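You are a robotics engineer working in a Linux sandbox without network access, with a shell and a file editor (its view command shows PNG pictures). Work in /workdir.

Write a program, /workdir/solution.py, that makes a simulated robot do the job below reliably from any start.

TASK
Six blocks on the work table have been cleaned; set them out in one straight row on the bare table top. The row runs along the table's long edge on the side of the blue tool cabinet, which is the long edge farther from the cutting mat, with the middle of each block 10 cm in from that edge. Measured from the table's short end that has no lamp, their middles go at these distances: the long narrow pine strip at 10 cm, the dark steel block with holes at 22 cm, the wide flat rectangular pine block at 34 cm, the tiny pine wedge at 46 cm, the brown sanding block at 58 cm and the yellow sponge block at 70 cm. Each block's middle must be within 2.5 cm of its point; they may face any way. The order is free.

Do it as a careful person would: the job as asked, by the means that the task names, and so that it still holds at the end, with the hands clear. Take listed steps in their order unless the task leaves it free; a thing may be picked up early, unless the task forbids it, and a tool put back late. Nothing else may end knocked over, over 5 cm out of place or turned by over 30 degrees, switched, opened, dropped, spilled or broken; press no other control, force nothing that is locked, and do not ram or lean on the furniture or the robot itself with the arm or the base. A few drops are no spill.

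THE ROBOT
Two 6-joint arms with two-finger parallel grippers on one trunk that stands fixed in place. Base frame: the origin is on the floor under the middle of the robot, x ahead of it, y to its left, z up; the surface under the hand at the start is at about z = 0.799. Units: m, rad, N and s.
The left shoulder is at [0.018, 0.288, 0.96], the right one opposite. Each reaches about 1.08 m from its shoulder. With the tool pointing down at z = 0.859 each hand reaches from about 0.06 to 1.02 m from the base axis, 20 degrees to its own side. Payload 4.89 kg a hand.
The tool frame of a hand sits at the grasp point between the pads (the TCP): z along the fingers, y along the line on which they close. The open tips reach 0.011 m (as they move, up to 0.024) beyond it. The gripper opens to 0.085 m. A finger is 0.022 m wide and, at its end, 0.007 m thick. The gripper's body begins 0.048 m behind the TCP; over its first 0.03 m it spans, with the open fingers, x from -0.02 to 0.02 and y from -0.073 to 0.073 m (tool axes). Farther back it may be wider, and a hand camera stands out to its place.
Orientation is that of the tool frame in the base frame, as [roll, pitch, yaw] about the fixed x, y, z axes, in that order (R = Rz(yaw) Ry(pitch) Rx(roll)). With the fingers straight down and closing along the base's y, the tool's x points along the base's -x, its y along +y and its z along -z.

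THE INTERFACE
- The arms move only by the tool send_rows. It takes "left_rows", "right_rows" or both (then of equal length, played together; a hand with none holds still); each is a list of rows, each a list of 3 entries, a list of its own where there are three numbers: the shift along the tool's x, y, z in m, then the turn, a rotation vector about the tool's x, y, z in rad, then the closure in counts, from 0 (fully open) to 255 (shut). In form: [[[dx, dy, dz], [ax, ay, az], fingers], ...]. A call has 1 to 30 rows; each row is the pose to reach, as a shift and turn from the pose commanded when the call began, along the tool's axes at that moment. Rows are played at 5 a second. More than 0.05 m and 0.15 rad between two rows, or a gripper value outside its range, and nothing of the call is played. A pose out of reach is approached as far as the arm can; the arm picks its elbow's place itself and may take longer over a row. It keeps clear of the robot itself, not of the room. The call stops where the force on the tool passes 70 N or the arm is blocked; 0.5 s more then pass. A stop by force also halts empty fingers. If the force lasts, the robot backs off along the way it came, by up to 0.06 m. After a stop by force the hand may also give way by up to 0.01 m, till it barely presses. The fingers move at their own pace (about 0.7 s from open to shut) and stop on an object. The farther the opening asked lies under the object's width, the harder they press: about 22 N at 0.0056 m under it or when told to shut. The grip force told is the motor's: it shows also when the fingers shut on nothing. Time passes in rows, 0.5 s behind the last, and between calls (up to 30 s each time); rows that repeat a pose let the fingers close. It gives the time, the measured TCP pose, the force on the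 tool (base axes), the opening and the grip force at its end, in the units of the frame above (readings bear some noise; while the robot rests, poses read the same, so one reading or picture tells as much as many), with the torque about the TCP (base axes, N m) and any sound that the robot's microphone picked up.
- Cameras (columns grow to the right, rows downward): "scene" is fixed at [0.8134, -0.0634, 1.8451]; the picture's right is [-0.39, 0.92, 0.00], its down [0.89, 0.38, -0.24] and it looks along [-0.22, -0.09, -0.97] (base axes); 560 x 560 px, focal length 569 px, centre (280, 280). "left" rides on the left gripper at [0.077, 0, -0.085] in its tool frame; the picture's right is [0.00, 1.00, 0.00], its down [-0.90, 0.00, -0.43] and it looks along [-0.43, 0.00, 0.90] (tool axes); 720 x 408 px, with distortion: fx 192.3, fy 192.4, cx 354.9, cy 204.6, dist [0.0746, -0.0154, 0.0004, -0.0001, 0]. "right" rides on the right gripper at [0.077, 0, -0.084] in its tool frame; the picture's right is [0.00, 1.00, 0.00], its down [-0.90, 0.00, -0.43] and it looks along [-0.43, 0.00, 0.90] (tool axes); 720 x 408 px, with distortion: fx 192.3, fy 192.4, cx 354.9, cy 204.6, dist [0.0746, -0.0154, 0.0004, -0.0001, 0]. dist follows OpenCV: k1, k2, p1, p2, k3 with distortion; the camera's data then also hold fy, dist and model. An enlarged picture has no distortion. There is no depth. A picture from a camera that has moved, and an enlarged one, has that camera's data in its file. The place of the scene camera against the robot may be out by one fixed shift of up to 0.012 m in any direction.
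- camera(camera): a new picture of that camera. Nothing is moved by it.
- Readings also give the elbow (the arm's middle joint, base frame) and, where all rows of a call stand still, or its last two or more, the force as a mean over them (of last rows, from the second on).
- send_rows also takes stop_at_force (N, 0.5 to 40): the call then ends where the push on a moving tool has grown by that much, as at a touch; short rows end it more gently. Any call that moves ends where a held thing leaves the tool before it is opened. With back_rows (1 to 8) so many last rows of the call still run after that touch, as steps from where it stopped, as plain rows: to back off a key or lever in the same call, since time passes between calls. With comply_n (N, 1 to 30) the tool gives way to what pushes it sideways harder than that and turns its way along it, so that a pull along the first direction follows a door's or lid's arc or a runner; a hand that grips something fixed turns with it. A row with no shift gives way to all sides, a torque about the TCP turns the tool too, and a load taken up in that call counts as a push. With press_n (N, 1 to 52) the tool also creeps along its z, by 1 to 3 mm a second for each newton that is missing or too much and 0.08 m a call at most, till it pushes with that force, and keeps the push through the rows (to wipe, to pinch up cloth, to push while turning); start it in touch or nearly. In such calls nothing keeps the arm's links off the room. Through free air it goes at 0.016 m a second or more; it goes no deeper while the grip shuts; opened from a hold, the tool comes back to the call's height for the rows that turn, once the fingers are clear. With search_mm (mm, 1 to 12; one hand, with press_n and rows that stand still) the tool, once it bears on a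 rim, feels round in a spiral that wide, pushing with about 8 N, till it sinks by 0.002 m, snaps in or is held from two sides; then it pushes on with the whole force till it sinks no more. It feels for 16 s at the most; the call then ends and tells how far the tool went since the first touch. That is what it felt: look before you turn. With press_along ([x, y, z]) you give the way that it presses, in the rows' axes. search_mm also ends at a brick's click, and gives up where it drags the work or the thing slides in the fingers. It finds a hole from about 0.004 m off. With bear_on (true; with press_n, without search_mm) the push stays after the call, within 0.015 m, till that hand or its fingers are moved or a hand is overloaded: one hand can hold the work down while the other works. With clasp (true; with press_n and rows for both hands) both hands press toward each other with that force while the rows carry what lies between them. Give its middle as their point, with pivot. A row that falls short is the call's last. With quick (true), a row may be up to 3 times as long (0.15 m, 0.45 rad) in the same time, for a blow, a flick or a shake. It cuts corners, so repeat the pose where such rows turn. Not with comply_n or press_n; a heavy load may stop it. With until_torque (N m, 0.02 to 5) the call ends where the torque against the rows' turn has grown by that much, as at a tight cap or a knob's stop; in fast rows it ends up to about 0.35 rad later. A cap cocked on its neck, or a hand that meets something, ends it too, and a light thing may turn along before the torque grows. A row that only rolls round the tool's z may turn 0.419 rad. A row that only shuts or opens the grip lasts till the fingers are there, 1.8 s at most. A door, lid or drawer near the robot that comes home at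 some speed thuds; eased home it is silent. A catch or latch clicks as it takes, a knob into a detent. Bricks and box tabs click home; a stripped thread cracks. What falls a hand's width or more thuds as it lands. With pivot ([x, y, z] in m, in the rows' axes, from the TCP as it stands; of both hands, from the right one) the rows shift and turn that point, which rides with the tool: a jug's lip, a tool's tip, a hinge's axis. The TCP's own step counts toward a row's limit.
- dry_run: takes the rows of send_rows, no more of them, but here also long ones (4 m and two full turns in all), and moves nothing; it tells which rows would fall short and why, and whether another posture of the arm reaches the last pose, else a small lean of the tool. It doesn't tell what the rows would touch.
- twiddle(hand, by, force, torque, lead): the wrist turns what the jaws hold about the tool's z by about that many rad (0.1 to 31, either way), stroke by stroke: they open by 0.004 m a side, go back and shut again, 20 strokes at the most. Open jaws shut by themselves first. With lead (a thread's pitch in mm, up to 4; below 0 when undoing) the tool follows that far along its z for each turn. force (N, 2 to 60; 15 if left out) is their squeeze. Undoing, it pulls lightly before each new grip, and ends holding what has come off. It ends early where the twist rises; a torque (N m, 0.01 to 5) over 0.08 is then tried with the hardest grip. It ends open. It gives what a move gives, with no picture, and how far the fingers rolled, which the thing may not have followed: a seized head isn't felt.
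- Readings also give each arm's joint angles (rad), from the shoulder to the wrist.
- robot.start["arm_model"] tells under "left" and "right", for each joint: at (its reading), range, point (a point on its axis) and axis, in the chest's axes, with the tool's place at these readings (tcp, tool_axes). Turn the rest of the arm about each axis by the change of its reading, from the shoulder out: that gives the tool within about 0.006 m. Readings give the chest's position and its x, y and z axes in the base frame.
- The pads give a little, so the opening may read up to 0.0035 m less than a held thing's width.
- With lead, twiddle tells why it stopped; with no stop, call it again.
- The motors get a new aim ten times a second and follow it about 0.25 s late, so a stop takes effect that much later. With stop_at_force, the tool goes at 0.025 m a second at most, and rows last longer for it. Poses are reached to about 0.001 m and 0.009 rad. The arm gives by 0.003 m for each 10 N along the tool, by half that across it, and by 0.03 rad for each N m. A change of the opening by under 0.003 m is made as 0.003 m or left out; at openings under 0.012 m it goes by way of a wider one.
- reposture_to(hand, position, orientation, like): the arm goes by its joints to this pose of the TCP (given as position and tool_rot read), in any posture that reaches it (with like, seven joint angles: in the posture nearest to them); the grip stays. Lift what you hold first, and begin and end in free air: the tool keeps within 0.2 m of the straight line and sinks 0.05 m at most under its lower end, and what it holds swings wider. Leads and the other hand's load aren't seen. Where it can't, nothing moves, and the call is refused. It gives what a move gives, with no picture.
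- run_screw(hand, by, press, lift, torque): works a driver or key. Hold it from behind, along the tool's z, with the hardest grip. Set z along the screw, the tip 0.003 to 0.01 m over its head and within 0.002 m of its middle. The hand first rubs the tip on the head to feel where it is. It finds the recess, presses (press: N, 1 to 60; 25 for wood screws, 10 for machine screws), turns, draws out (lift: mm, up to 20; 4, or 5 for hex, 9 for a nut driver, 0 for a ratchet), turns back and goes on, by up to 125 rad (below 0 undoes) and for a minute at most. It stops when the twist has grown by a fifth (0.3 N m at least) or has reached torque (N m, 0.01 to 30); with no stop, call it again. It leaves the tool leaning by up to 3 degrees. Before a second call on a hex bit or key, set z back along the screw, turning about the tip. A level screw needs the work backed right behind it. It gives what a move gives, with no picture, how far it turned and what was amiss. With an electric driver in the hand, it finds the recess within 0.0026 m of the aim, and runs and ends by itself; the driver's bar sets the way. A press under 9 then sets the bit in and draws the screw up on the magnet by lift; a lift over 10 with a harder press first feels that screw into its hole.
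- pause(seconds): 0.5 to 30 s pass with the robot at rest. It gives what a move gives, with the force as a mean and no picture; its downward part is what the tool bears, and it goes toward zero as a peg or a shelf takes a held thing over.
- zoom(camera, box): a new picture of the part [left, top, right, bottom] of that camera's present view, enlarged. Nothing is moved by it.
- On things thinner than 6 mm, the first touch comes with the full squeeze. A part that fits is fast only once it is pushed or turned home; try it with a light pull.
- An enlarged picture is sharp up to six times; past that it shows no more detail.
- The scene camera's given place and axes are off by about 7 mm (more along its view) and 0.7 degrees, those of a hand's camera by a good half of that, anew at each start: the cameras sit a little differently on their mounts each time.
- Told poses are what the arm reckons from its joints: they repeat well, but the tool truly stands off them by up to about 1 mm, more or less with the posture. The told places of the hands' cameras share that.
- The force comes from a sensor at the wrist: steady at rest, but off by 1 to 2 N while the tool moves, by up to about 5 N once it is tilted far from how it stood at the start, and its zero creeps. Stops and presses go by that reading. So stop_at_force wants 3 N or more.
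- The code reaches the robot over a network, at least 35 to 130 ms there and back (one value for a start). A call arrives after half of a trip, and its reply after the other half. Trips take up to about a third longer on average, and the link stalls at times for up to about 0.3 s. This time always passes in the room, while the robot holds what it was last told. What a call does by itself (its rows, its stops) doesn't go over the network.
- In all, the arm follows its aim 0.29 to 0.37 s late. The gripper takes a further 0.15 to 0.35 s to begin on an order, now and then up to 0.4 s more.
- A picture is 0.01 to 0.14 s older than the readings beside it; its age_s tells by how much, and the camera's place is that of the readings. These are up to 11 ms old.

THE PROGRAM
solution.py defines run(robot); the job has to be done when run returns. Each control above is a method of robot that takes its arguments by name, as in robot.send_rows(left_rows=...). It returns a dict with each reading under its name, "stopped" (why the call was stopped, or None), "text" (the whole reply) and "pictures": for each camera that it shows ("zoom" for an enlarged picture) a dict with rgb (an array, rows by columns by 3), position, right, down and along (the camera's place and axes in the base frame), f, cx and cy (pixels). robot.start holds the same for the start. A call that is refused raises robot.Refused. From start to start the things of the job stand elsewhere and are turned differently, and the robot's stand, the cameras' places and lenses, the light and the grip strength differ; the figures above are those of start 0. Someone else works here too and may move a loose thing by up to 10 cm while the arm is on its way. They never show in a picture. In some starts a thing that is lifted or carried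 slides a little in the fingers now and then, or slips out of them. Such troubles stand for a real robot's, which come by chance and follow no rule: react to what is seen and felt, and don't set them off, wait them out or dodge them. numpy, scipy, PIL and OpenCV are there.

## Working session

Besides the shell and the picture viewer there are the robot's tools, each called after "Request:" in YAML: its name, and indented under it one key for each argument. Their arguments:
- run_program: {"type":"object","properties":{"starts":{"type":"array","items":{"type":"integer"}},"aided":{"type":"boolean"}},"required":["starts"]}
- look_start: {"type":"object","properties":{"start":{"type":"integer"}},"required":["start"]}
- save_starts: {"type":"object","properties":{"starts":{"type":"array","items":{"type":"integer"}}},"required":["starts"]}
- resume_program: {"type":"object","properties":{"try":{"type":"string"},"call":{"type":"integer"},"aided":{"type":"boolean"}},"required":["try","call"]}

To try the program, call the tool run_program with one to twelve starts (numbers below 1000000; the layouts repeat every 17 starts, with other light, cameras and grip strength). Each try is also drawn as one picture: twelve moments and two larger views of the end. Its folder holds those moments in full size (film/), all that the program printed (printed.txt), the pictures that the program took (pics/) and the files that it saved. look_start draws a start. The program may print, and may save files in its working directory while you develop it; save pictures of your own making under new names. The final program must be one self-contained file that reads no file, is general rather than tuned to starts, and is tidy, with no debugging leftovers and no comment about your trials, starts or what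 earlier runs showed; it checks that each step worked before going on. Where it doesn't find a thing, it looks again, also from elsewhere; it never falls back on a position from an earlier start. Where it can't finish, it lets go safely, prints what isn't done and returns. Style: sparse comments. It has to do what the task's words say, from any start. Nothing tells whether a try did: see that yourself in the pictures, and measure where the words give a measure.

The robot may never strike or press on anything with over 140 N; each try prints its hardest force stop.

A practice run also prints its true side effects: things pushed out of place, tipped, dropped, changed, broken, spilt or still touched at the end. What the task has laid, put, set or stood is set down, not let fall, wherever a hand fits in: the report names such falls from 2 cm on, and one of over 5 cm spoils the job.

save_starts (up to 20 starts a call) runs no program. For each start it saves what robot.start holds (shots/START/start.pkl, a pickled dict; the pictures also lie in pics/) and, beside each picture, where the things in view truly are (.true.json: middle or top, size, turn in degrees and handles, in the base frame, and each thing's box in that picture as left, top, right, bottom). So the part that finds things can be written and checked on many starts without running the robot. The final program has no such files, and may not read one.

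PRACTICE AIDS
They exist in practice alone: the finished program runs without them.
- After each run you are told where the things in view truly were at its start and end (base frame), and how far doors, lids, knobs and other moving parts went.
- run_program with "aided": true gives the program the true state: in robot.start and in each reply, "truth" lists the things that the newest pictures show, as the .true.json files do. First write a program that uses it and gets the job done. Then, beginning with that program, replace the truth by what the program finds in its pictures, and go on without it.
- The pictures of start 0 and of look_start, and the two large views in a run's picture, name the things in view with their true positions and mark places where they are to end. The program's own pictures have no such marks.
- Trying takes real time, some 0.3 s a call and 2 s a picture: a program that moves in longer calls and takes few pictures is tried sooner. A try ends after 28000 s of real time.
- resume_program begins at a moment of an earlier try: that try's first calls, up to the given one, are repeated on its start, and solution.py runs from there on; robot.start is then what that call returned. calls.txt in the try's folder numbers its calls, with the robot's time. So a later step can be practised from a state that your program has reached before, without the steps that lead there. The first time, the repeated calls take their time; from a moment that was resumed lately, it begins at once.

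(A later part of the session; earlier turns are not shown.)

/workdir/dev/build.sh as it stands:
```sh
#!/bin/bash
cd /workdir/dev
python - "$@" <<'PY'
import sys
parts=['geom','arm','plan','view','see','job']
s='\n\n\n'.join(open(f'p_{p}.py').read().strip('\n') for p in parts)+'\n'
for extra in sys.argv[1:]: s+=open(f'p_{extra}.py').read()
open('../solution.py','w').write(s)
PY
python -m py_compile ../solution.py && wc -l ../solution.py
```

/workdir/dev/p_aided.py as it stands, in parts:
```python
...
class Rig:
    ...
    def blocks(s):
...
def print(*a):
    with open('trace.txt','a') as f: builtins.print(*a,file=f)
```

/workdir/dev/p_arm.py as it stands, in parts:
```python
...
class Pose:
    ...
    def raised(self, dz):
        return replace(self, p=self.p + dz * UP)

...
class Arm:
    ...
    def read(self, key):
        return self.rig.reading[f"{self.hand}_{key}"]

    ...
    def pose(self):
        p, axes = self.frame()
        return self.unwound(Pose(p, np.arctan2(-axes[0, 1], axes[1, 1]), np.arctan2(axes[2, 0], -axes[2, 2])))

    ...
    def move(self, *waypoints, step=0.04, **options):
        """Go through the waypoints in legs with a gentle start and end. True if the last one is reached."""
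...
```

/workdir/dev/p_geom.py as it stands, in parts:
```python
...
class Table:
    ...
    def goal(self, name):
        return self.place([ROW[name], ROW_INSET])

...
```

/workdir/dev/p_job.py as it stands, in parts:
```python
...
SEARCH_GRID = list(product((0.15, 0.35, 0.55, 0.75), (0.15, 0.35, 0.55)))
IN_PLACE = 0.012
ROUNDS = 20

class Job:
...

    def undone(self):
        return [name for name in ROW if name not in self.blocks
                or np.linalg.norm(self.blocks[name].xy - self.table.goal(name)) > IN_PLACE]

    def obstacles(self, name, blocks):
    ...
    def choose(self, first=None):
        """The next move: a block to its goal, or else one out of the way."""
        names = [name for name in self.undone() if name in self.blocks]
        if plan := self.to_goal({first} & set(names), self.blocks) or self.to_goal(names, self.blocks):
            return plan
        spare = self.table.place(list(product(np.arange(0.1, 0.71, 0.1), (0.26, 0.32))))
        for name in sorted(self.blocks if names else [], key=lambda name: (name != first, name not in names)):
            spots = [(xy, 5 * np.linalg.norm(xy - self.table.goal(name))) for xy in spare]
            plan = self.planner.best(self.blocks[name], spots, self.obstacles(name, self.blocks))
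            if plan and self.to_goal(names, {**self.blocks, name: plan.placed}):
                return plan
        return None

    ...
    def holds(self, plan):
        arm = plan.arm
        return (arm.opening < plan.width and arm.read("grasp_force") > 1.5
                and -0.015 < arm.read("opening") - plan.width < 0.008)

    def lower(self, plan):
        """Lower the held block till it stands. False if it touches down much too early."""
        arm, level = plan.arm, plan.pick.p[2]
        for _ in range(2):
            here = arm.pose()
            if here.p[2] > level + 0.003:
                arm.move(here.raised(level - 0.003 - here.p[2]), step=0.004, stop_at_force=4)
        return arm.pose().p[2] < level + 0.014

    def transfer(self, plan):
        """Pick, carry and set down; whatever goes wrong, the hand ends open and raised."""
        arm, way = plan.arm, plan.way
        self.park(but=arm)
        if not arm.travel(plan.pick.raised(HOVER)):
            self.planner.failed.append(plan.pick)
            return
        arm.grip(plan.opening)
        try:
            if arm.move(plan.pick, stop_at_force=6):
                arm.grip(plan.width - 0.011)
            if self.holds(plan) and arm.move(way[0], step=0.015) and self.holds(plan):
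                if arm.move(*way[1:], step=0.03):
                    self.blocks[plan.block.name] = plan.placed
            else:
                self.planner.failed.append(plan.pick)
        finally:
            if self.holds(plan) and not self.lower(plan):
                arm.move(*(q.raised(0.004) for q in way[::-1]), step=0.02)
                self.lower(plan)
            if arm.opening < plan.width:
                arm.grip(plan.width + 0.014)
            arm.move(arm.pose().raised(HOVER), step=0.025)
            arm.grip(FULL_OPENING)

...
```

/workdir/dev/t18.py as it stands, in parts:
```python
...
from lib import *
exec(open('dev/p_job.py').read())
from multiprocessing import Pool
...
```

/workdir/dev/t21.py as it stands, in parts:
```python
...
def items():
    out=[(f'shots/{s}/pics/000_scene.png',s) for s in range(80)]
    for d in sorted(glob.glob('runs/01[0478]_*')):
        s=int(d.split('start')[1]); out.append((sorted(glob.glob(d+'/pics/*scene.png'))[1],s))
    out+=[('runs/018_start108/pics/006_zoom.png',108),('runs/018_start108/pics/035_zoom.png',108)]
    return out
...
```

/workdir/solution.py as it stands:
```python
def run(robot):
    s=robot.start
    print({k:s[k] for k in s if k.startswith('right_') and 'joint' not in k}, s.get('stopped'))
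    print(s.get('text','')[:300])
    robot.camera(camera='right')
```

Request:
resume_program:
  try: "runs/023_start117"
  call: 55

```text
start 117: the program ran to its end; ended at 82 s after 1 calls; force stops 0; side effects: sanding block is still touched; picture: runs/027_start117/film.png
truly, at the start (base frame, m): pine strip middle [0.694, 0.136, 0.808], turned 135.0 degrees; work table middle [1.135, -0.208, 0.4], turned 135.0 degrees; steel setup block middle [0.762, 0.143, 0.824], turned 135.0 degrees; pine blank middle [0.633, -0.104, 0.808], turned 135.0 degrees; wood scrap middle [0.863, 0.088, 0.808], turned -93.0 degrees; sanding block middle [0.783, -0.207, 0.814], turned 135.0 degrees; wax sponge middle [0.902, -0.151, 0.813]
truly, at the end (base frame, m): pine strip middle [0.694, 0.136, 0.808], turned 135.0 degrees; work table middle [1.135, -0.208, 0.4], turned 135.0 degrees; steel setup block middle [0.762, 0.143, 0.824], turned 135.0 degrees; pine blank middle [0.633, -0.104, 0.808], turned 135.0 degrees; wood scrap middle [0.863, 0.088, 0.808], turned -93.0 degrees; sanding block middle [0.785, -0.205, 0.814], turned 135.0 degrees; wax sponge middle [0.902, -0.151, 0.813]; screw case lid middle [1.073, -0.237, 0.82], turned to -0.0 degrees (shut 0.0, open 115.0); clear screw case middle [1.074, -0.237, 0.809], turned 135.0 degrees; wood screw middle [0.94, 0.136, 0.805], turned -132.0 degrees; steel dish middle [0.955, 0.148, 0.807], turned 135.0 degrees; wood screw middle [0.953, 0.15, 0.805], turned 30.0 degrees; wood screw middle [0.97, 0.16, 0.805], turned 50.0 degrees; countersink bit middle [1.192, -0.163, 0.805], turned -23.0 degrees
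truly, parts that move: screw case lid turns from 0 (shut) to 115 (open) degrees: -0 at the start, -0 to -0 on the way, -0 at the end
{'right_position': [0.7821, -0.2021, 0.8224], 'right_tool_rot': [3.138, 0.003, 2.36], 'right_contact_force': [0.1, -0.1, 0.1], 'right_mean force': [-0.1, -0.18, 0.02], 'right_torque': [0.04, 0.0, 0.0], 'right_opening': 0.062, 'right_grasp_force': 33.2, 'right_elbow': [0.359, -0.3791, 1.259]} None
time_s: 82.3
left_position: [0.3997, 0.5207, 1.0797]
left_tool_rot: [-3.138, 0.0, -3.142]
left_contact_force: [0.4, -0.5, -0.3]
left_mean force: [0.33, -0.53, 0.03]
left_torque: [0.09, 0.05, -0.01]
left_opening: 0.0853
left_grasp_force: 0.1
left_joint angles: [-0.679, -0.393, 0.0, 2.042, 1.648, 1.56
```

Request:
resume_program:
  try: "runs/023_start117"
  call: 56

```text
start 117: the program ran to its end; ended at 84 s after 1 calls; force stops 0; side effects: sanding block is still touched; picture: runs/028_start117/film.png
truly, at the start (base frame, m): pine strip middle [0.694, 0.136, 0.808], turned 135.0 degrees; work table middle [1.135, -0.208, 0.4], turned 135.0 degrees; steel setup block middle [0.762, 0.143, 0.824], turned 135.0 degrees; pine blank middle [0.633, -0.104, 0.808], turned 135.0 degrees; wood scrap middle [0.863, 0.088, 0.808], turned -93.0 degrees; sanding block middle [0.783, -0.207, 0.814], turned 135.0 degrees; wax sponge middle [0.902, -0.151, 0.813]
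truly, at the end (base frame, m): pine strip middle [0.694, 0.136, 0.808], turned 135.0 degrees; work table middle [1.135, -0.208, 0.4], turned 135.0 degrees; steel setup block middle [0.762, 0.143, 0.824], turned 135.0 degrees; pine blank middle [0.633, -0.104, 0.808], turned 135.0 degrees; wood scrap middle [0.863, 0.088, 0.808], turned -93.0 degrees; sanding block middle [0.785, -0.205, 0.834], turned 135.0 degrees; wax sponge middle [0.902, -0.151, 0.813]; screw case lid middle [1.073, -0.237, 0.82], turned to -0.0 degrees (shut 0.0, open 115.0); clear screw case middle [1.074, -0.237, 0.809], turned 135.0 degrees; wood screw middle [0.94, 0.136, 0.805], turned -132.0 degrees; steel dish middle [0.955, 0.148, 0.807], turned 135.0 degrees; wood screw middle [0.953, 0.15, 0.805], turned 30.0 degrees; wood screw middle [0.97, 0.16, 0.805], turned 50.0 degrees; countersink bit middle [1.192, -0.163, 0.805], turned -23.0 degrees
truly, parts that move: screw case lid turns from 0 (shut) to 115 (open) degrees: -0 at the start, -0 to -0 on the way, -0 at the end
{'right_position': [0.7823, -0.202, 0.8422], 'right_tool_rot': [-3.141, -0.005, 2.358], 'right_contact_force': [-0.1, 0.1, -1.2], 'right_torque': [0.0, 0.0, 0.0], 'right_opening': 0.062, 'right_grasp_force': 33.7, 'right_elbow': [0.353, -0.3799, 1.2662]} None
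time_s: 83.9
left_position: [0.3997, 0.5207, 1.0797]
left_tool_rot: [-3.138, 0.0, -3.142]
left_contact_force: [0.3, -0.7, 0.2]
left_torque: [0.11, 0.04, -0.01]
left_opening: 0.0853
left_grasp_force: 0.1
left_joint angles: [-0.679, -0.393, 0.0, 2.042, 1.648, 1.567, -0.677]
left_elbow: [-0.0621, 0.312
```

Request:
resume_program:
  try: "runs/023_start117"
  call: 57

```text
start 117: the program ran to its end; ended at 88 s after 1 calls; force stops 0; side effects: sanding block is still touched; picture: runs/029_start117/film.png
truly, at the start (base frame, m): pine strip middle [0.694, 0.136, 0.808], turned 135.0 degrees; work table middle [1.135, -0.208, 0.4], turned 135.0 degrees; steel setup block middle [0.762, 0.143, 0.824], turned 135.0 degrees; pine blank middle [0.633, -0.104, 0.808], turned 135.0 degrees; wood scrap middle [0.863, 0.088, 0.808], turned -93.0 degrees; sanding block middle [0.783, -0.207, 0.814], turned 135.0 degrees; wax sponge middle [0.902, -0.151, 0.813]
truly, at the end (base frame, m): pine strip middle [0.694, 0.136, 0.808], turned 135.0 degrees; work table middle [1.135, -0.208, 0.4], turned 135.0 degrees; steel setup block middle [0.762, 0.143, 0.824], turned 135.0 degrees; pine blank middle [0.633, -0.104, 0.808], turned 135.0 degrees; wood scrap middle [0.863, 0.088, 0.808], turned -93.0 degrees; sanding block middle [0.71, -0.237, 0.814], turned -136.0 degrees; wax sponge middle [0.902, -0.151, 0.813]; clear screw case middle [1.074, -0.237, 0.809], turned 135.0 degrees; wood screw middle [0.94, 0.136, 0.805], turned -132.0 degrees
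truly, parts that move: screw case lid turns from 0 (shut) to 115 (open) degrees: -0 at the start, -0 to -0 on the way, -0 at the end
{'right_position': [0.7073, -0.2395, 0.8425], 'right_tool_rot': [-3.141, -0.003, -2.365], 'right_contact_force': [0.1, 0.3, -0.2], 'right_torque': [-0.03, 0.07, 0.01], 'right_opening': 0.062, 'right_grasp_force': 34.0, 'right_elbow': [0.298, -0.3959, 1.3112]} None
time_s: 87.7
left_position: [0.3997, 0.5207, 1.0797]
left_tool_rot: [-3.138, 0.0, -3.142]
left_contact_force: [0.6, -0.6, -0.1]
left_torque: [0.1, 0.09, -0.01]
left_opening: 0.0853
left_grasp_force: 0.1
left_joint angles: [-0.679, -0.393, 0.0, 2.042, 1.648, 1.567, -0.677]
left_elbow: [-0.0621, 0.312
```

```bash
cd /workdir && for s in 116 118; do echo == $s; python - $s <<'E'
import sys,re
L=[l.split() for l in open(f'runs/023_start{sys.argv[1]}/calls.txt')]
t=0;out=[]
for l in L:
    try: tt=float(l[1])
    except: continue
    if l[3]=='camera': print(' '.join(out)); out=[f'[{l[0]}@{tt:.0f}]']
    else: out.append('z' if l[3]=='zoom' else f'{tt-t:.1f}')
    t=tt
print(' '.join(out))
E
done
```

```text
== 116
3.3 2.6
[3@6] z 4.0 z 3.5 z 3.6 z 3.6 z 4.1 4.3 z 3.5 z 3.6 z 3.5 z 8.1
[23@49]
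[24@49] z z z z z z z z z z z z z z z z z z z z z z z 6.9 z 2.4 1.3 4.2 1.5 1.6 3.7 2.2 1.3 1.3 2.0 1.5 4.4
[62@100] z z z z z z 5.3 z 1.6 1.4 4.2 1.5 1.6 1.8 2.5 1.3 2.1 1.6 3.5
[82@133] z z z z z z 6.1 z 2.3 1.5 4.2 1.5 1.6 3.7 2.0 1.3 1.5 1.9 1.8 4.0
[103@170] z z z z z z 5.4 z 2.2 0.9 4.2 1.5 1.6 3.7 1.3 1.3 1.3 3.8 1.5 1.3 1.3 2.0 1.6 4.3
[128@213] z z z z z z z z z 5.3 z 2.1 0.9 4.2 1.8 1.5 3.9 2.3 1.3 2.0 1.4 3.6
[151@249] z z z z z z 4.3 z 2.9 1.8 4.2 1.5 1.6 3.7 2.3 1.4 1.9 1.0 3.7
[171@284] z z z z z z 5.1 z 2.0 1.6 4.2 1.6 1.5 3.6 2.4 1.4 1.9 2.0 4.9
[191@320] z z z z z z
== 118
3.4 2.7
[3@6] z 4.0 z 3.5 z 3.6 z 3.4 z 4.1 4.4 z 3.6 z 3.5 z 3.6 z 7.6
[23@49]
[24@49] z z z z z z z z z z z z z z z z z z z z z z 6.4 z 2.3 1.6 4.2 1.5 1.6 3.7 2.4 1.3 2.0 1.6 4.3
[60@97] z z z z z z 5.9 z 2.3 1.5 4.2 1.5 1.6 4.0 2.5 1.3 2.0 1.7 4.0
[80@134] z z z z z z 5.3 z 1.8 1.0 3.8 2.0 0.9 4.2
[95@156] z z z z z z z 4.6 z 2.1 0.9 4.2 1.3 1.6 3.7 2.3 1.3 2.0 0.9 3.8
[116@190] z z z z z z 5.4 z 2.1 1.5 4.2 1.5 1.6 3.5 2.3 1.4 1.9 1.6 5.1
[136@226] z z z z z z 5.3 z 1.8 0.9 4.2 1.5 1.6 3.5 2.4 1.3 2.0 1.3 3.6
[156@259] z z z z z z 5.0 z 1.7 1.4 4.1 1.6 1.5 2.3 2.2 1.6 1.9 1.4 3.8
[176@291] z z z z z z
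```

View /workdir/runs/023_start118/film.png

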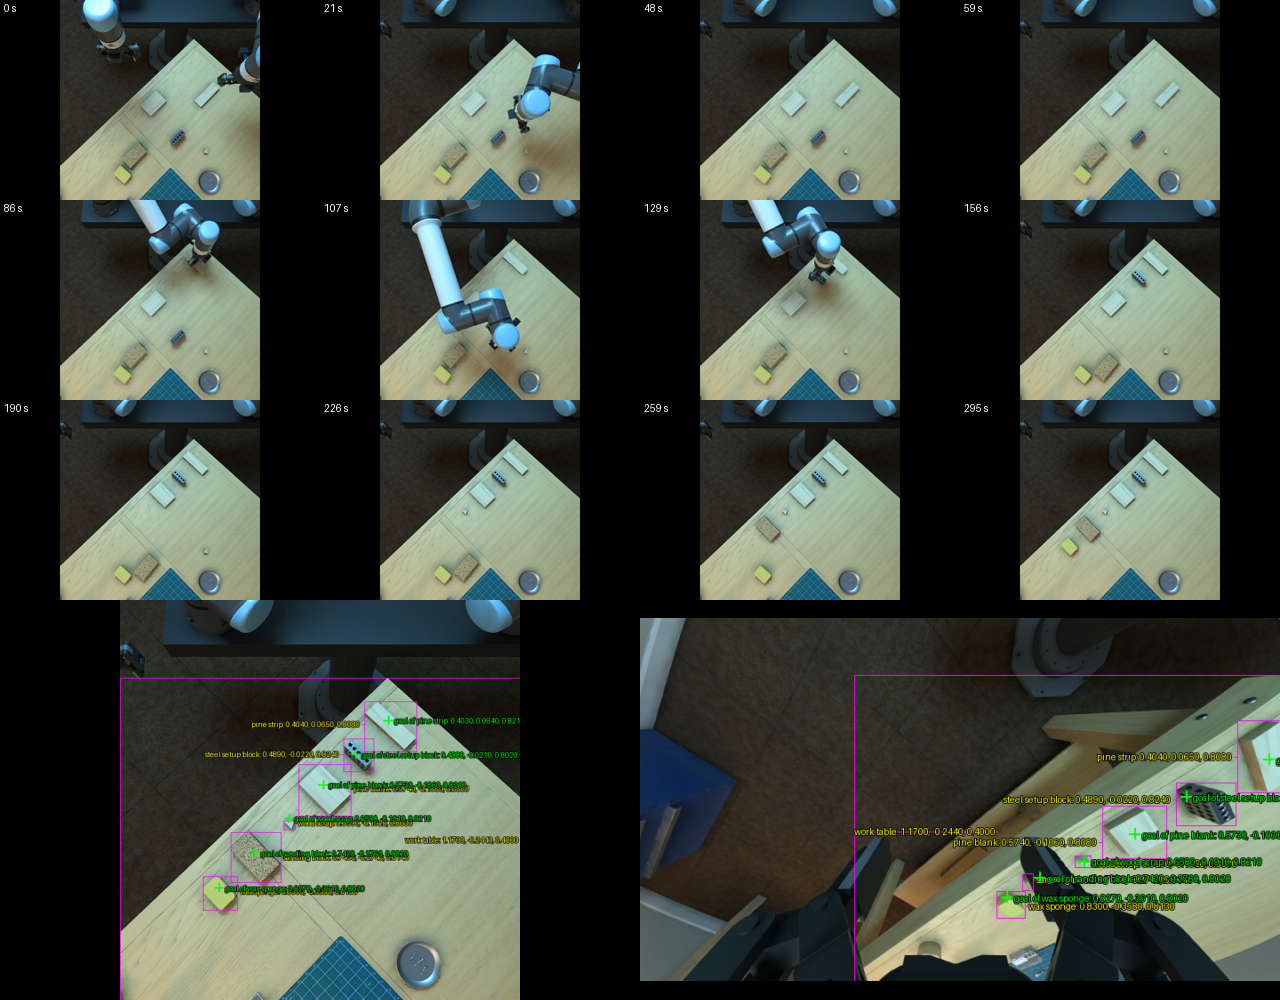

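View /workdir/runs/023_start116/film.png

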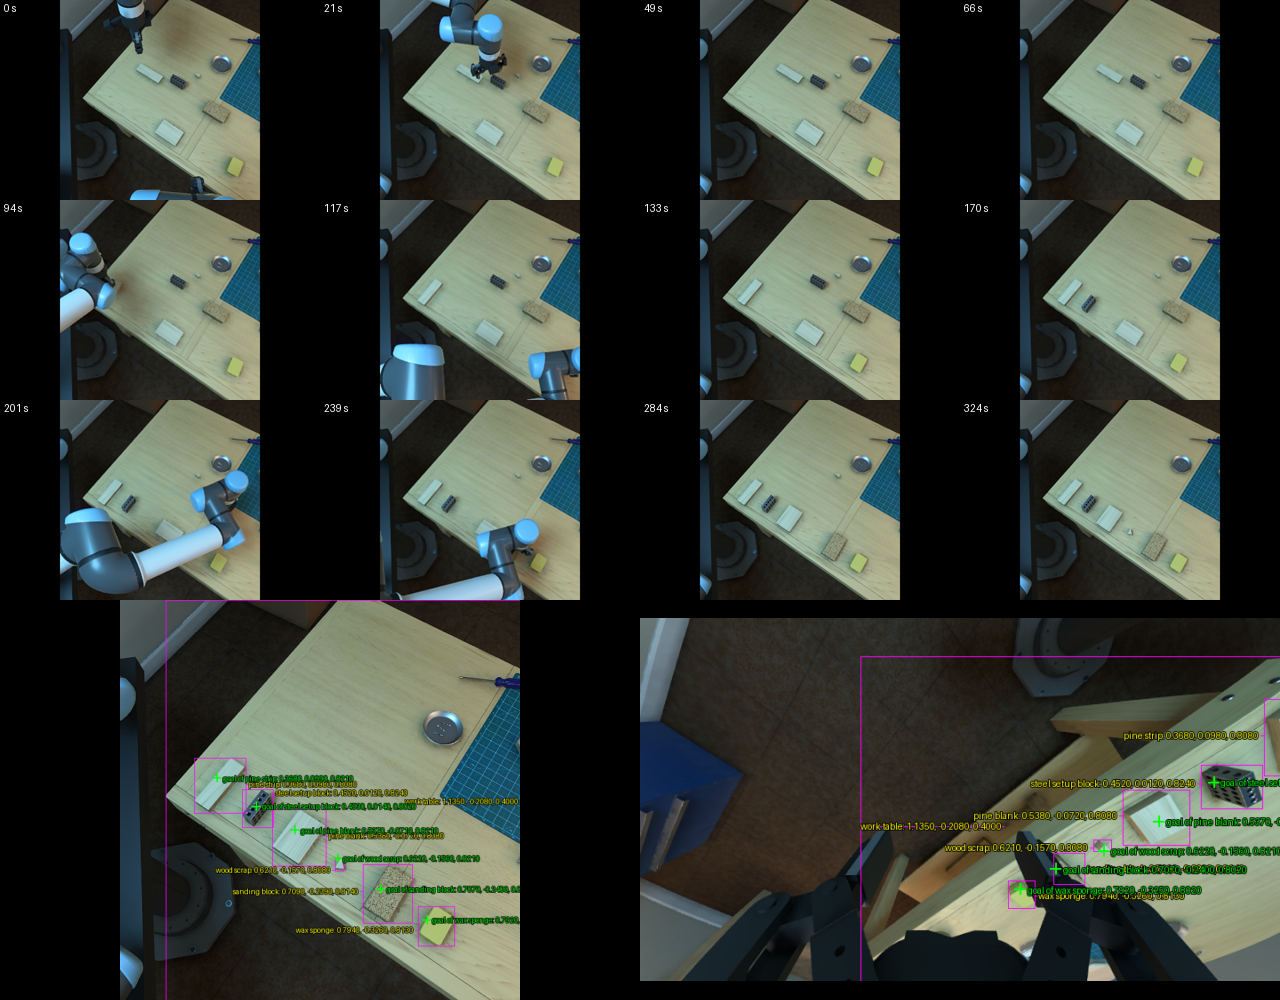

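Request:
resume_program:
  try: "runs/023_start118"
  call: 90

```text
start 118: the program ran to its end; ended at 146 s after 1 calls; force stops 0; side effects: none; picture: runs/030_start118/film.png
truly, at the start (base frame, m): pine strip middle [0.572, 0.119, 0.808], turned 135.0 degrees; work table middle [1.17, -0.244, 0.4], turned 135.0 degrees; steel setup block middle [0.786, -0.033, 0.824], turned 135.0 degrees; pine blank middle [0.619, -0.151, 0.808], turned 135.0 degrees; wood scrap middle [0.851, 0.106, 0.808], turned -39.0 degrees; sanding block middle [0.868, -0.238, 0.814], turned 135.0 degrees; wax sponge middle [0.957, -0.291, 0.813]
truly, at the end (base frame, m): pine strip middle [0.404, 0.065, 0.808], turned -135.0 degrees; work table middle [1.17, -0.244, 0.4], turned 135.0 degrees; steel setup block middle [0.489, -0.022, 0.824], turned -135.0 degrees; pine blank middle [0.619, -0.151, 0.808], turned 135.0 degrees; wood scrap middle [0.851, 0.106, 0.808], turned -39.0 degrees; sanding block middle [0.868, -0.238, 0.814], turned 135.0 degrees; wax sponge middle [0.957, -0.291, 0.813]; screw case lid middle [1.109, -0.272, 0.82], turned to -0.0 degrees (shut 0.0, open 115.0); clear screw case middle [1.11, -0.272, 0.809], turned 135.0 degrees; steel dish middle [0.99, 0.113, 0.807], turned 135.0 degrees; wood screw middle [0.988, 0.115, 0.805], turned 30.0 degrees; slotted pine stand middle [1.225, -0.451, 0.843], turned 135.0 degrees; paste wax tin lid middle [1.082, -0.615, 0.83], turned 135.0 degrees; paste wax tin middle [1.082, -0.615, 0.816], turned 135.0 degrees
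truly, parts that move: screw case lid turns from 0 (shut) to 115 (open) degrees: -0 at the start, -0 to -0 on the way, -0 at the end
{'right_position': [0.8678, -0.2361, 0.9073], 'right_tool_rot': [3.141, 0.0, 2.354], 'right_contact_force': [0.5, 0.2, -0.8], 'right_mean force': [0.39, 0.02, -0.71], 'right_torque': [-0.03, 0.06, 0.01], 'right_opening': 0.0851, 'right_grasp_force': 0.1, 'right_elbow': [0.3918, -0.3929, 1.2239]} None
time_s: 145.5
left_position: [0.4002, 0.5199, 1.0799]
left_tool_rot: [-3.14, -0.005, 3.138]
left_contact_force: [-0.3, -0.2, 0.0]
left_mean force: [-0.29, -0.27, -0.22]
left_torque: [0.01, -0.04, -0.01]
left_opening: 0.0851
left_grasp_force: 0.1
left_joint angles: [-0.67, -0.387, 0.0, 2.037, 1.644,
```

Request:
resume_program:
  try: "runs/023_start118"
  call: 91

```text
start 118: the program ran to its end; ended at 149 s after 1 calls; force stops 0; side effects: sanding block is still touched; picture: runs/031_start118/film.png
truly, at the start (base frame, m): pine strip middle [0.572, 0.119, 0.808], turned 135.0 degrees; work table middle [1.17, -0.244, 0.4], turned 135.0 degrees; steel setup block middle [0.786, -0.033, 0.824], turned 135.0 degrees; pine blank middle [0.619, -0.151, 0.808], turned 135.0 degrees; wood scrap middle [0.851, 0.106, 0.808], turned -39.0 degrees; sanding block middle [0.868, -0.238, 0.814], turned 135.0 degrees; wax sponge middle [0.957, -0.291, 0.813]
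truly, at the end (base frame, m): pine strip middle [0.404, 0.065, 0.808], turned -135.0 degrees; work table middle [1.17, -0.244, 0.4], turned 135.0 degrees; steel setup block middle [0.489, -0.022, 0.824], turned -135.0 degrees; pine blank middle [0.619, -0.151, 0.808], turned 135.0 degrees; wood scrap middle [0.851, 0.106, 0.808], turned -39.0 degrees; sanding block middle [0.923, -0.182, 0.814], turned 140.0 degrees; wax sponge middle [0.957, -0.291, 0.813]; screw case lid middle [1.109, -0.272, 0.82], turned to -0.0 degrees (shut 0.0, open 115.0); clear screw case middle [1.11, -0.272, 0.809], turned 135.0 degrees; steel dish middle [0.99, 0.113, 0.807], turned 135.0 degrees; wood screw middle [0.988, 0.115, 0.805], turned 30.0 degrees; paste wax tin lid middle [1.082, -0.615, 0.83], turned 135.0 degrees; paste wax tin middle [1.082, -0.615, 0.816], turned 135.0 degrees; cutting mat middle [1.302, -0.122, 0.8], turned 135.0 degrees
truly, parts that move: screw case lid turns from 0 (shut) to 115 (open) degrees: -0 at the start, -0 to -0 on the way, -0 at the end
{'right_position': [0.8694, -0.2365, 0.839], 'right_tool_rot': [3.138, -0.002, 2.355], 'right_contact_force': [0.2, -0.8, 1.3], 'right_torque': [0.11, 0.05, 0.02], 'right_opening': 0.0856, 'right_grasp_force': 0.2, 'right_elbow': [0.4059, -0.3919, 1.206]} stopped in row 5 (right hand): the force on the tool changed by as much as was asked; the commanded pose now lies on the row's line, as far along as the tool got
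time_s: 149.3
left_position: [0.4002, 0.5199, 1.0799]
left_tool_rot: [-3.14, -0.005, 3.138]
left_contact_force: [-0.4, 0.2, -0.3]
left_torque: [-0.04, -0.08, -0.01]
left_opening: 0.0851
left_grasp_force: 0.1
left_joint angles: [-0.67, -0.387, 0.0, 2.037, 1.644, 1.573, -0.675]
left_elbow: [-0.062, 0.
```

```bash
cd /workdir && python - <<'E'
p='dev/p_job.py'; s=open(p).read()
def rep(a,b):
    global s
    assert s.count(a)==1,a
    s=s.replace(a,b)
rep('IN_PLACE = 0.012\n','IN_PLACE, IN_PLACE_CLOSE_UP = 0.013, 0.006\n')
rep('''    def undone(self):
        return [name for name in ROW if name not in self.blocks
                or np.linalg.norm(self.blocks[name].xy - self.table.goal(name)) > IN_PLACE]
''','''    def undone(self, close_up=None):
        """The blocks that are missing or off their goals; the one under a hand is judged more strictly."""
        misses = {name: np.linalg.norm(body.xy - self.table.goal(name)) for name, body in self.blocks.items()}
        return [name for name in ROW
                if misses.get(name, np.inf) > (IN_PLACE_CLOSE_UP if name == close_up else IN_PLACE)]
''')
rep('names = [name for name in self.undone() if name in self.blocks]','names = [name for name in self.undone(close_up=first) if name in self.blocks]')
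rep('''        """Lower the held block till it stands. False if it touches down much too early."""
        arm, level = plan.arm, plan.pick.p[2]
        for _ in range(2):
            here = arm.pose()
            if here.p[2] > level + 0.003:
                arm.move(here.raised(level - 0.003 - here.p[2]), step=0.004, stop_at_force=4)
        return arm.pose().p[2] < level + 0.014
''','''        """Lower the block, if it is held, till it stands. False if it touches down much too early."""
        arm, level = plan.arm, plan.pick.p[2]
        for _ in range(2):
            here = arm.pose()
            if self.holds(plan) and here.p[2] > level + 0.003:
                arm.move(here.raised(level - 0.003 - here.p[2]), step=0.004, stop_at_force=4)
        return not self.holds(plan) or arm.pose().p[2] < level + 0.014
''')
rep('if self.holds(plan) and not self.lower(plan):','if not self.lower(plan):')
open(p,'w').write(s)
E
dev/build.sh; awk 'length>120' solution.py | wc -l; sed -n 1,130p solution.py
```

```text
992 ../solution.py
0
"""Set six blocks out in a row along the work table's edge."""
from dataclasses import dataclass, field, replace
from itertools import combinations, product

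import cv2
import numpy as np
from scipy.optimize import least_squares
from scipy.spatial.transform import Rotation

NOMINAL_TOP = 0.799
TABLE_LENGTH, TABLE_WIDTH = 1.72, 0.85
WORK_LENGTH = 0.92
ROW_INSET = 0.10
ROW = {"strip": 0.10, "steel": 0.22, "blank": 0.34, "wedge": 0.46, "sanding": 0.58, "sponge": 0.70}
HANDS = ("left", "right")
FULL_OPENING = 0.085
UP = np.array([0.0, 0.0, 1.0])


class Trouble(Exception):
    """The job can't go on."""


def wrap(angle):
    return (angle + np.pi) % (2 * np.pi) - np.pi


def turn2(angle):
    c, s = np.cos(angle), np.sin(angle)
    return np.array([[c, -s], [s, c]])


def lift(xy, z):
    xy = np.asarray(xy, float)
    return np.concatenate([xy, np.full(xy.shape[:-1] + (1,), z)], axis=-1)


def rectangle(length, width):
    return np.array([[-1, -1], [1, -1], [1, 1], [-1, 1]]) * [length / 2, width / 2]


def normals(outline):
    sides = np.roll(outline, -1, axis=0) - outline
    return sides[:, ::-1] * [1, -1] / np.linalg.norm(sides, axis=1, keepdims=True)


def outside(outline, xy):
    """Signed distance of points from a convex, anticlockwise outline."""
    n = normals(outline)
    return (xy @ n.T - (n * outline).sum(1)).max(-1)


@dataclass(frozen=True, eq=False)
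class Body:
    """A convex solid on the table: its foot, and its crest at some height if that is smaller."""
    name: str
    foot: np.ndarray
    height: float
    crest: np.ndarray = None
    xy: np.ndarray = (0.0, 0.0)
    yaw: float = 0.0

    @property
    def outline(self):
        return self.foot @ turn2(self.yaw).T + self.xy

    @property
    def top_outline(self):
        return self.outline if self.crest is None else self.crest @ turn2(self.yaw).T + self.xy

    def at(self, xy, yaw):
        return replace(self, xy=np.array(xy, float), yaw=float(yaw))

    def underside(self):
        corners = self.outline
        steps = np.linspace(0, 1, 10, endpoint=False)[:, None, None]
        rim = (corners + steps * (np.roll(corners, -1, axis=0) - corners)).reshape(-1, 2)
        return lift(np.concatenate([self.xy + k * (rim - self.xy) for k in (1, 0.6, 0.2)]), 0.0)


def toppled_wedge(side, height, ridge):
    return Body("wedge", rectangle(side, 0.019), height, rectangle(0.0002, 0.019) + [ridge, 0])


# Each block as it normally stands, then as it may lie after a fall; in the order of search.
MODELS = {
    "sponge": [Body("sponge", rectangle(0.064, 0.046), 0.027)],
    "steel": [Body("steel", rectangle(0.076, 0.0254), 0.051), Body("steel", rectangle(0.076, 0.051), 0.0254)],
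    "sanding": [Body("sanding", rectangle(0.110, 0.062), 0.030)],
    "blank": [Body("blank", rectangle(0.110, 0.075), 0.019)],
    "strip": [Body("strip", rectangle(0.140, 0.045), 0.019)],
    "wedge": [Body("wedge", np.array([[-0.0145, -0.0095], [0.0145, -0.0095], [0.0053, 0.0095]]), 0.019),
              toppled_wedge(0.029, 0.019, 0.0053), toppled_wedge(0.0275, 0.020, 0.0076),
              toppled_wedge(0.021, 0.0262, 0.002)],
}


def clearance(points, obstacles):
    gaps = [np.maximum(outside(o.outline, points[:, :2]), points[:, 2] - o.height).min() for o in obstacles]
    return min(gaps, default=1.0)


@dataclass(frozen=True)
class Table:
    """The corner where the row starts; the axes run along the row's edge and in from it."""
    corner: np.ndarray
    axes: np.ndarray

    @property
    def yaw(self):
        return np.arctan2(self.axes[0, 1], self.axes[0, 0])

    def place(self, uv):
        return self.corner + np.asarray(uv) @ self.axes

    def goal(self, name):
        return self.place([ROW[name], ROW_INSET])

    def measure(self, xy):
        return (xy - self.corner) @ self.axes.T

    def inset(self, xy):
        uv = self.measure(xy)
        return np.minimum(uv, [TABLE_LENGTH, TABLE_WIDTH] - uv).min(-1)


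# ---------------------------------------------------------------- arms

@dataclass(frozen=True, eq=False)
class Pose:
```

Request:
run_program:
  starts: [117]

```text
start 117: the program ran to its end; ended at 338 s after 213 calls; force stops 0; side effects: none; picture: runs/032_start117/film.png
truly, at the start (base frame, m): pine strip middle [0.694, 0.136, 0.808], turned 135.0 degrees; work table middle [1.135, -0.208, 0.4], turned 135.0 degrees; steel setup block middle [0.762, 0.143, 0.824], turned 135.0 degrees; pine blank middle [0.633, -0.104, 0.808], turned 135.0 degrees; wood scrap middle [0.863, 0.088, 0.808], turned -93.0 degrees; sanding block middle [0.783, -0.207, 0.814], turned 135.0 degrees; wax sponge middle [0.902, -0.151, 0.813]
truly, at the end (base frame, m): pine strip middle [0.368, 0.1, 0.808], turned -136.0 degrees; work table middle [1.135, -0.208, 0.4], turned 135.0 degrees; steel setup block middle [0.453, 0.017, 0.824], turned -135.0 degrees; pine blank middle [0.538, -0.069, 0.808], turned -135.0 degrees; wood scrap middle [0.622, -0.158, 0.808], turned -134.0 degrees; sanding block middle [0.709, -0.238, 0.814], turned -135.0 degrees; wax sponge middle [0.79, -0.327, 0.813]
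truly, parts that move: screw case lid turns from 0 (shut) to 115 (open) degrees: -0 at the start, -0 to -0 on the way, -0 at the end; screw case catch turns from 0 (shut) to 80 (open) degrees: -0 at the start, -0 to -0 on the way, -0 at the end
All six blocks are in place.
```

```bash
cd /workdir && cat > dev/pat.py <<'E'
import sys
for d in sys.argv[1:]:
    print('==',d)
    t=0;out=[];n=0
    for l in (l.split() for l in open(f'{d}/calls.txt')):
        try: tt=float(l[1])
        except: continue
        if l[3]=='camera':
            n+=1
            if n>3: print(' '.join(out))
            out=[f'[{l[0]}@{tt:.0f}]']
        else: out.append('z' if l[3]=='zoom' else f'{tt-t:.1f}')
        t=tt
    print(' '.join(out))
E
python dev/pat.py runs/032_start117
```

```text
== runs/032_start117
[24@49] z z z z z z z z z z z z z z z z z z z z z z z z z 5.5 z 2.0 1.0 4.2 1.6 1.6 2.0 1.2 4.0
[60@91] z z z z z z z z z 5.3 z 2.0 1.0 4.2 1.4 1.6 3.8 2.0 1.3 1.4 2.0 1.0 3.8
[84@127] z z z z z z 5.9 z 2.0 1.6 4.2 1.4 1.6 3.6 2.4 1.4 2.0 1.8 5.0
[104@164] z z z z z z 5.5 z 2.0 1.6 4.2 1.4 1.8 3.3 1.6 2.0 1.6 3.6
[123@196] z z z z z z z z z z 5.1 z 1.8 1.0 4.2 1.6 1.6 2.2 2.4 1.4 2.0 1.4 3.6
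[147@230] z z z z z z 5.6 z 1.7 1.4 4.2 1.6 1.6 2.6 2.5 1.6 2.0 1.6 3.6
[167@264] z z z z z z 5.9 z 2.1 1.4 4.3 1.6 1.6 3.8 2.3 1.4 2.0 1.4 4.4
[187@299] z z z z z z 4.8 z 2.2 1.4 4.2 1.6 1.6 3.8 2.3 1.5 2.0 1.6 4.0
[207@334] z z z z z z
```

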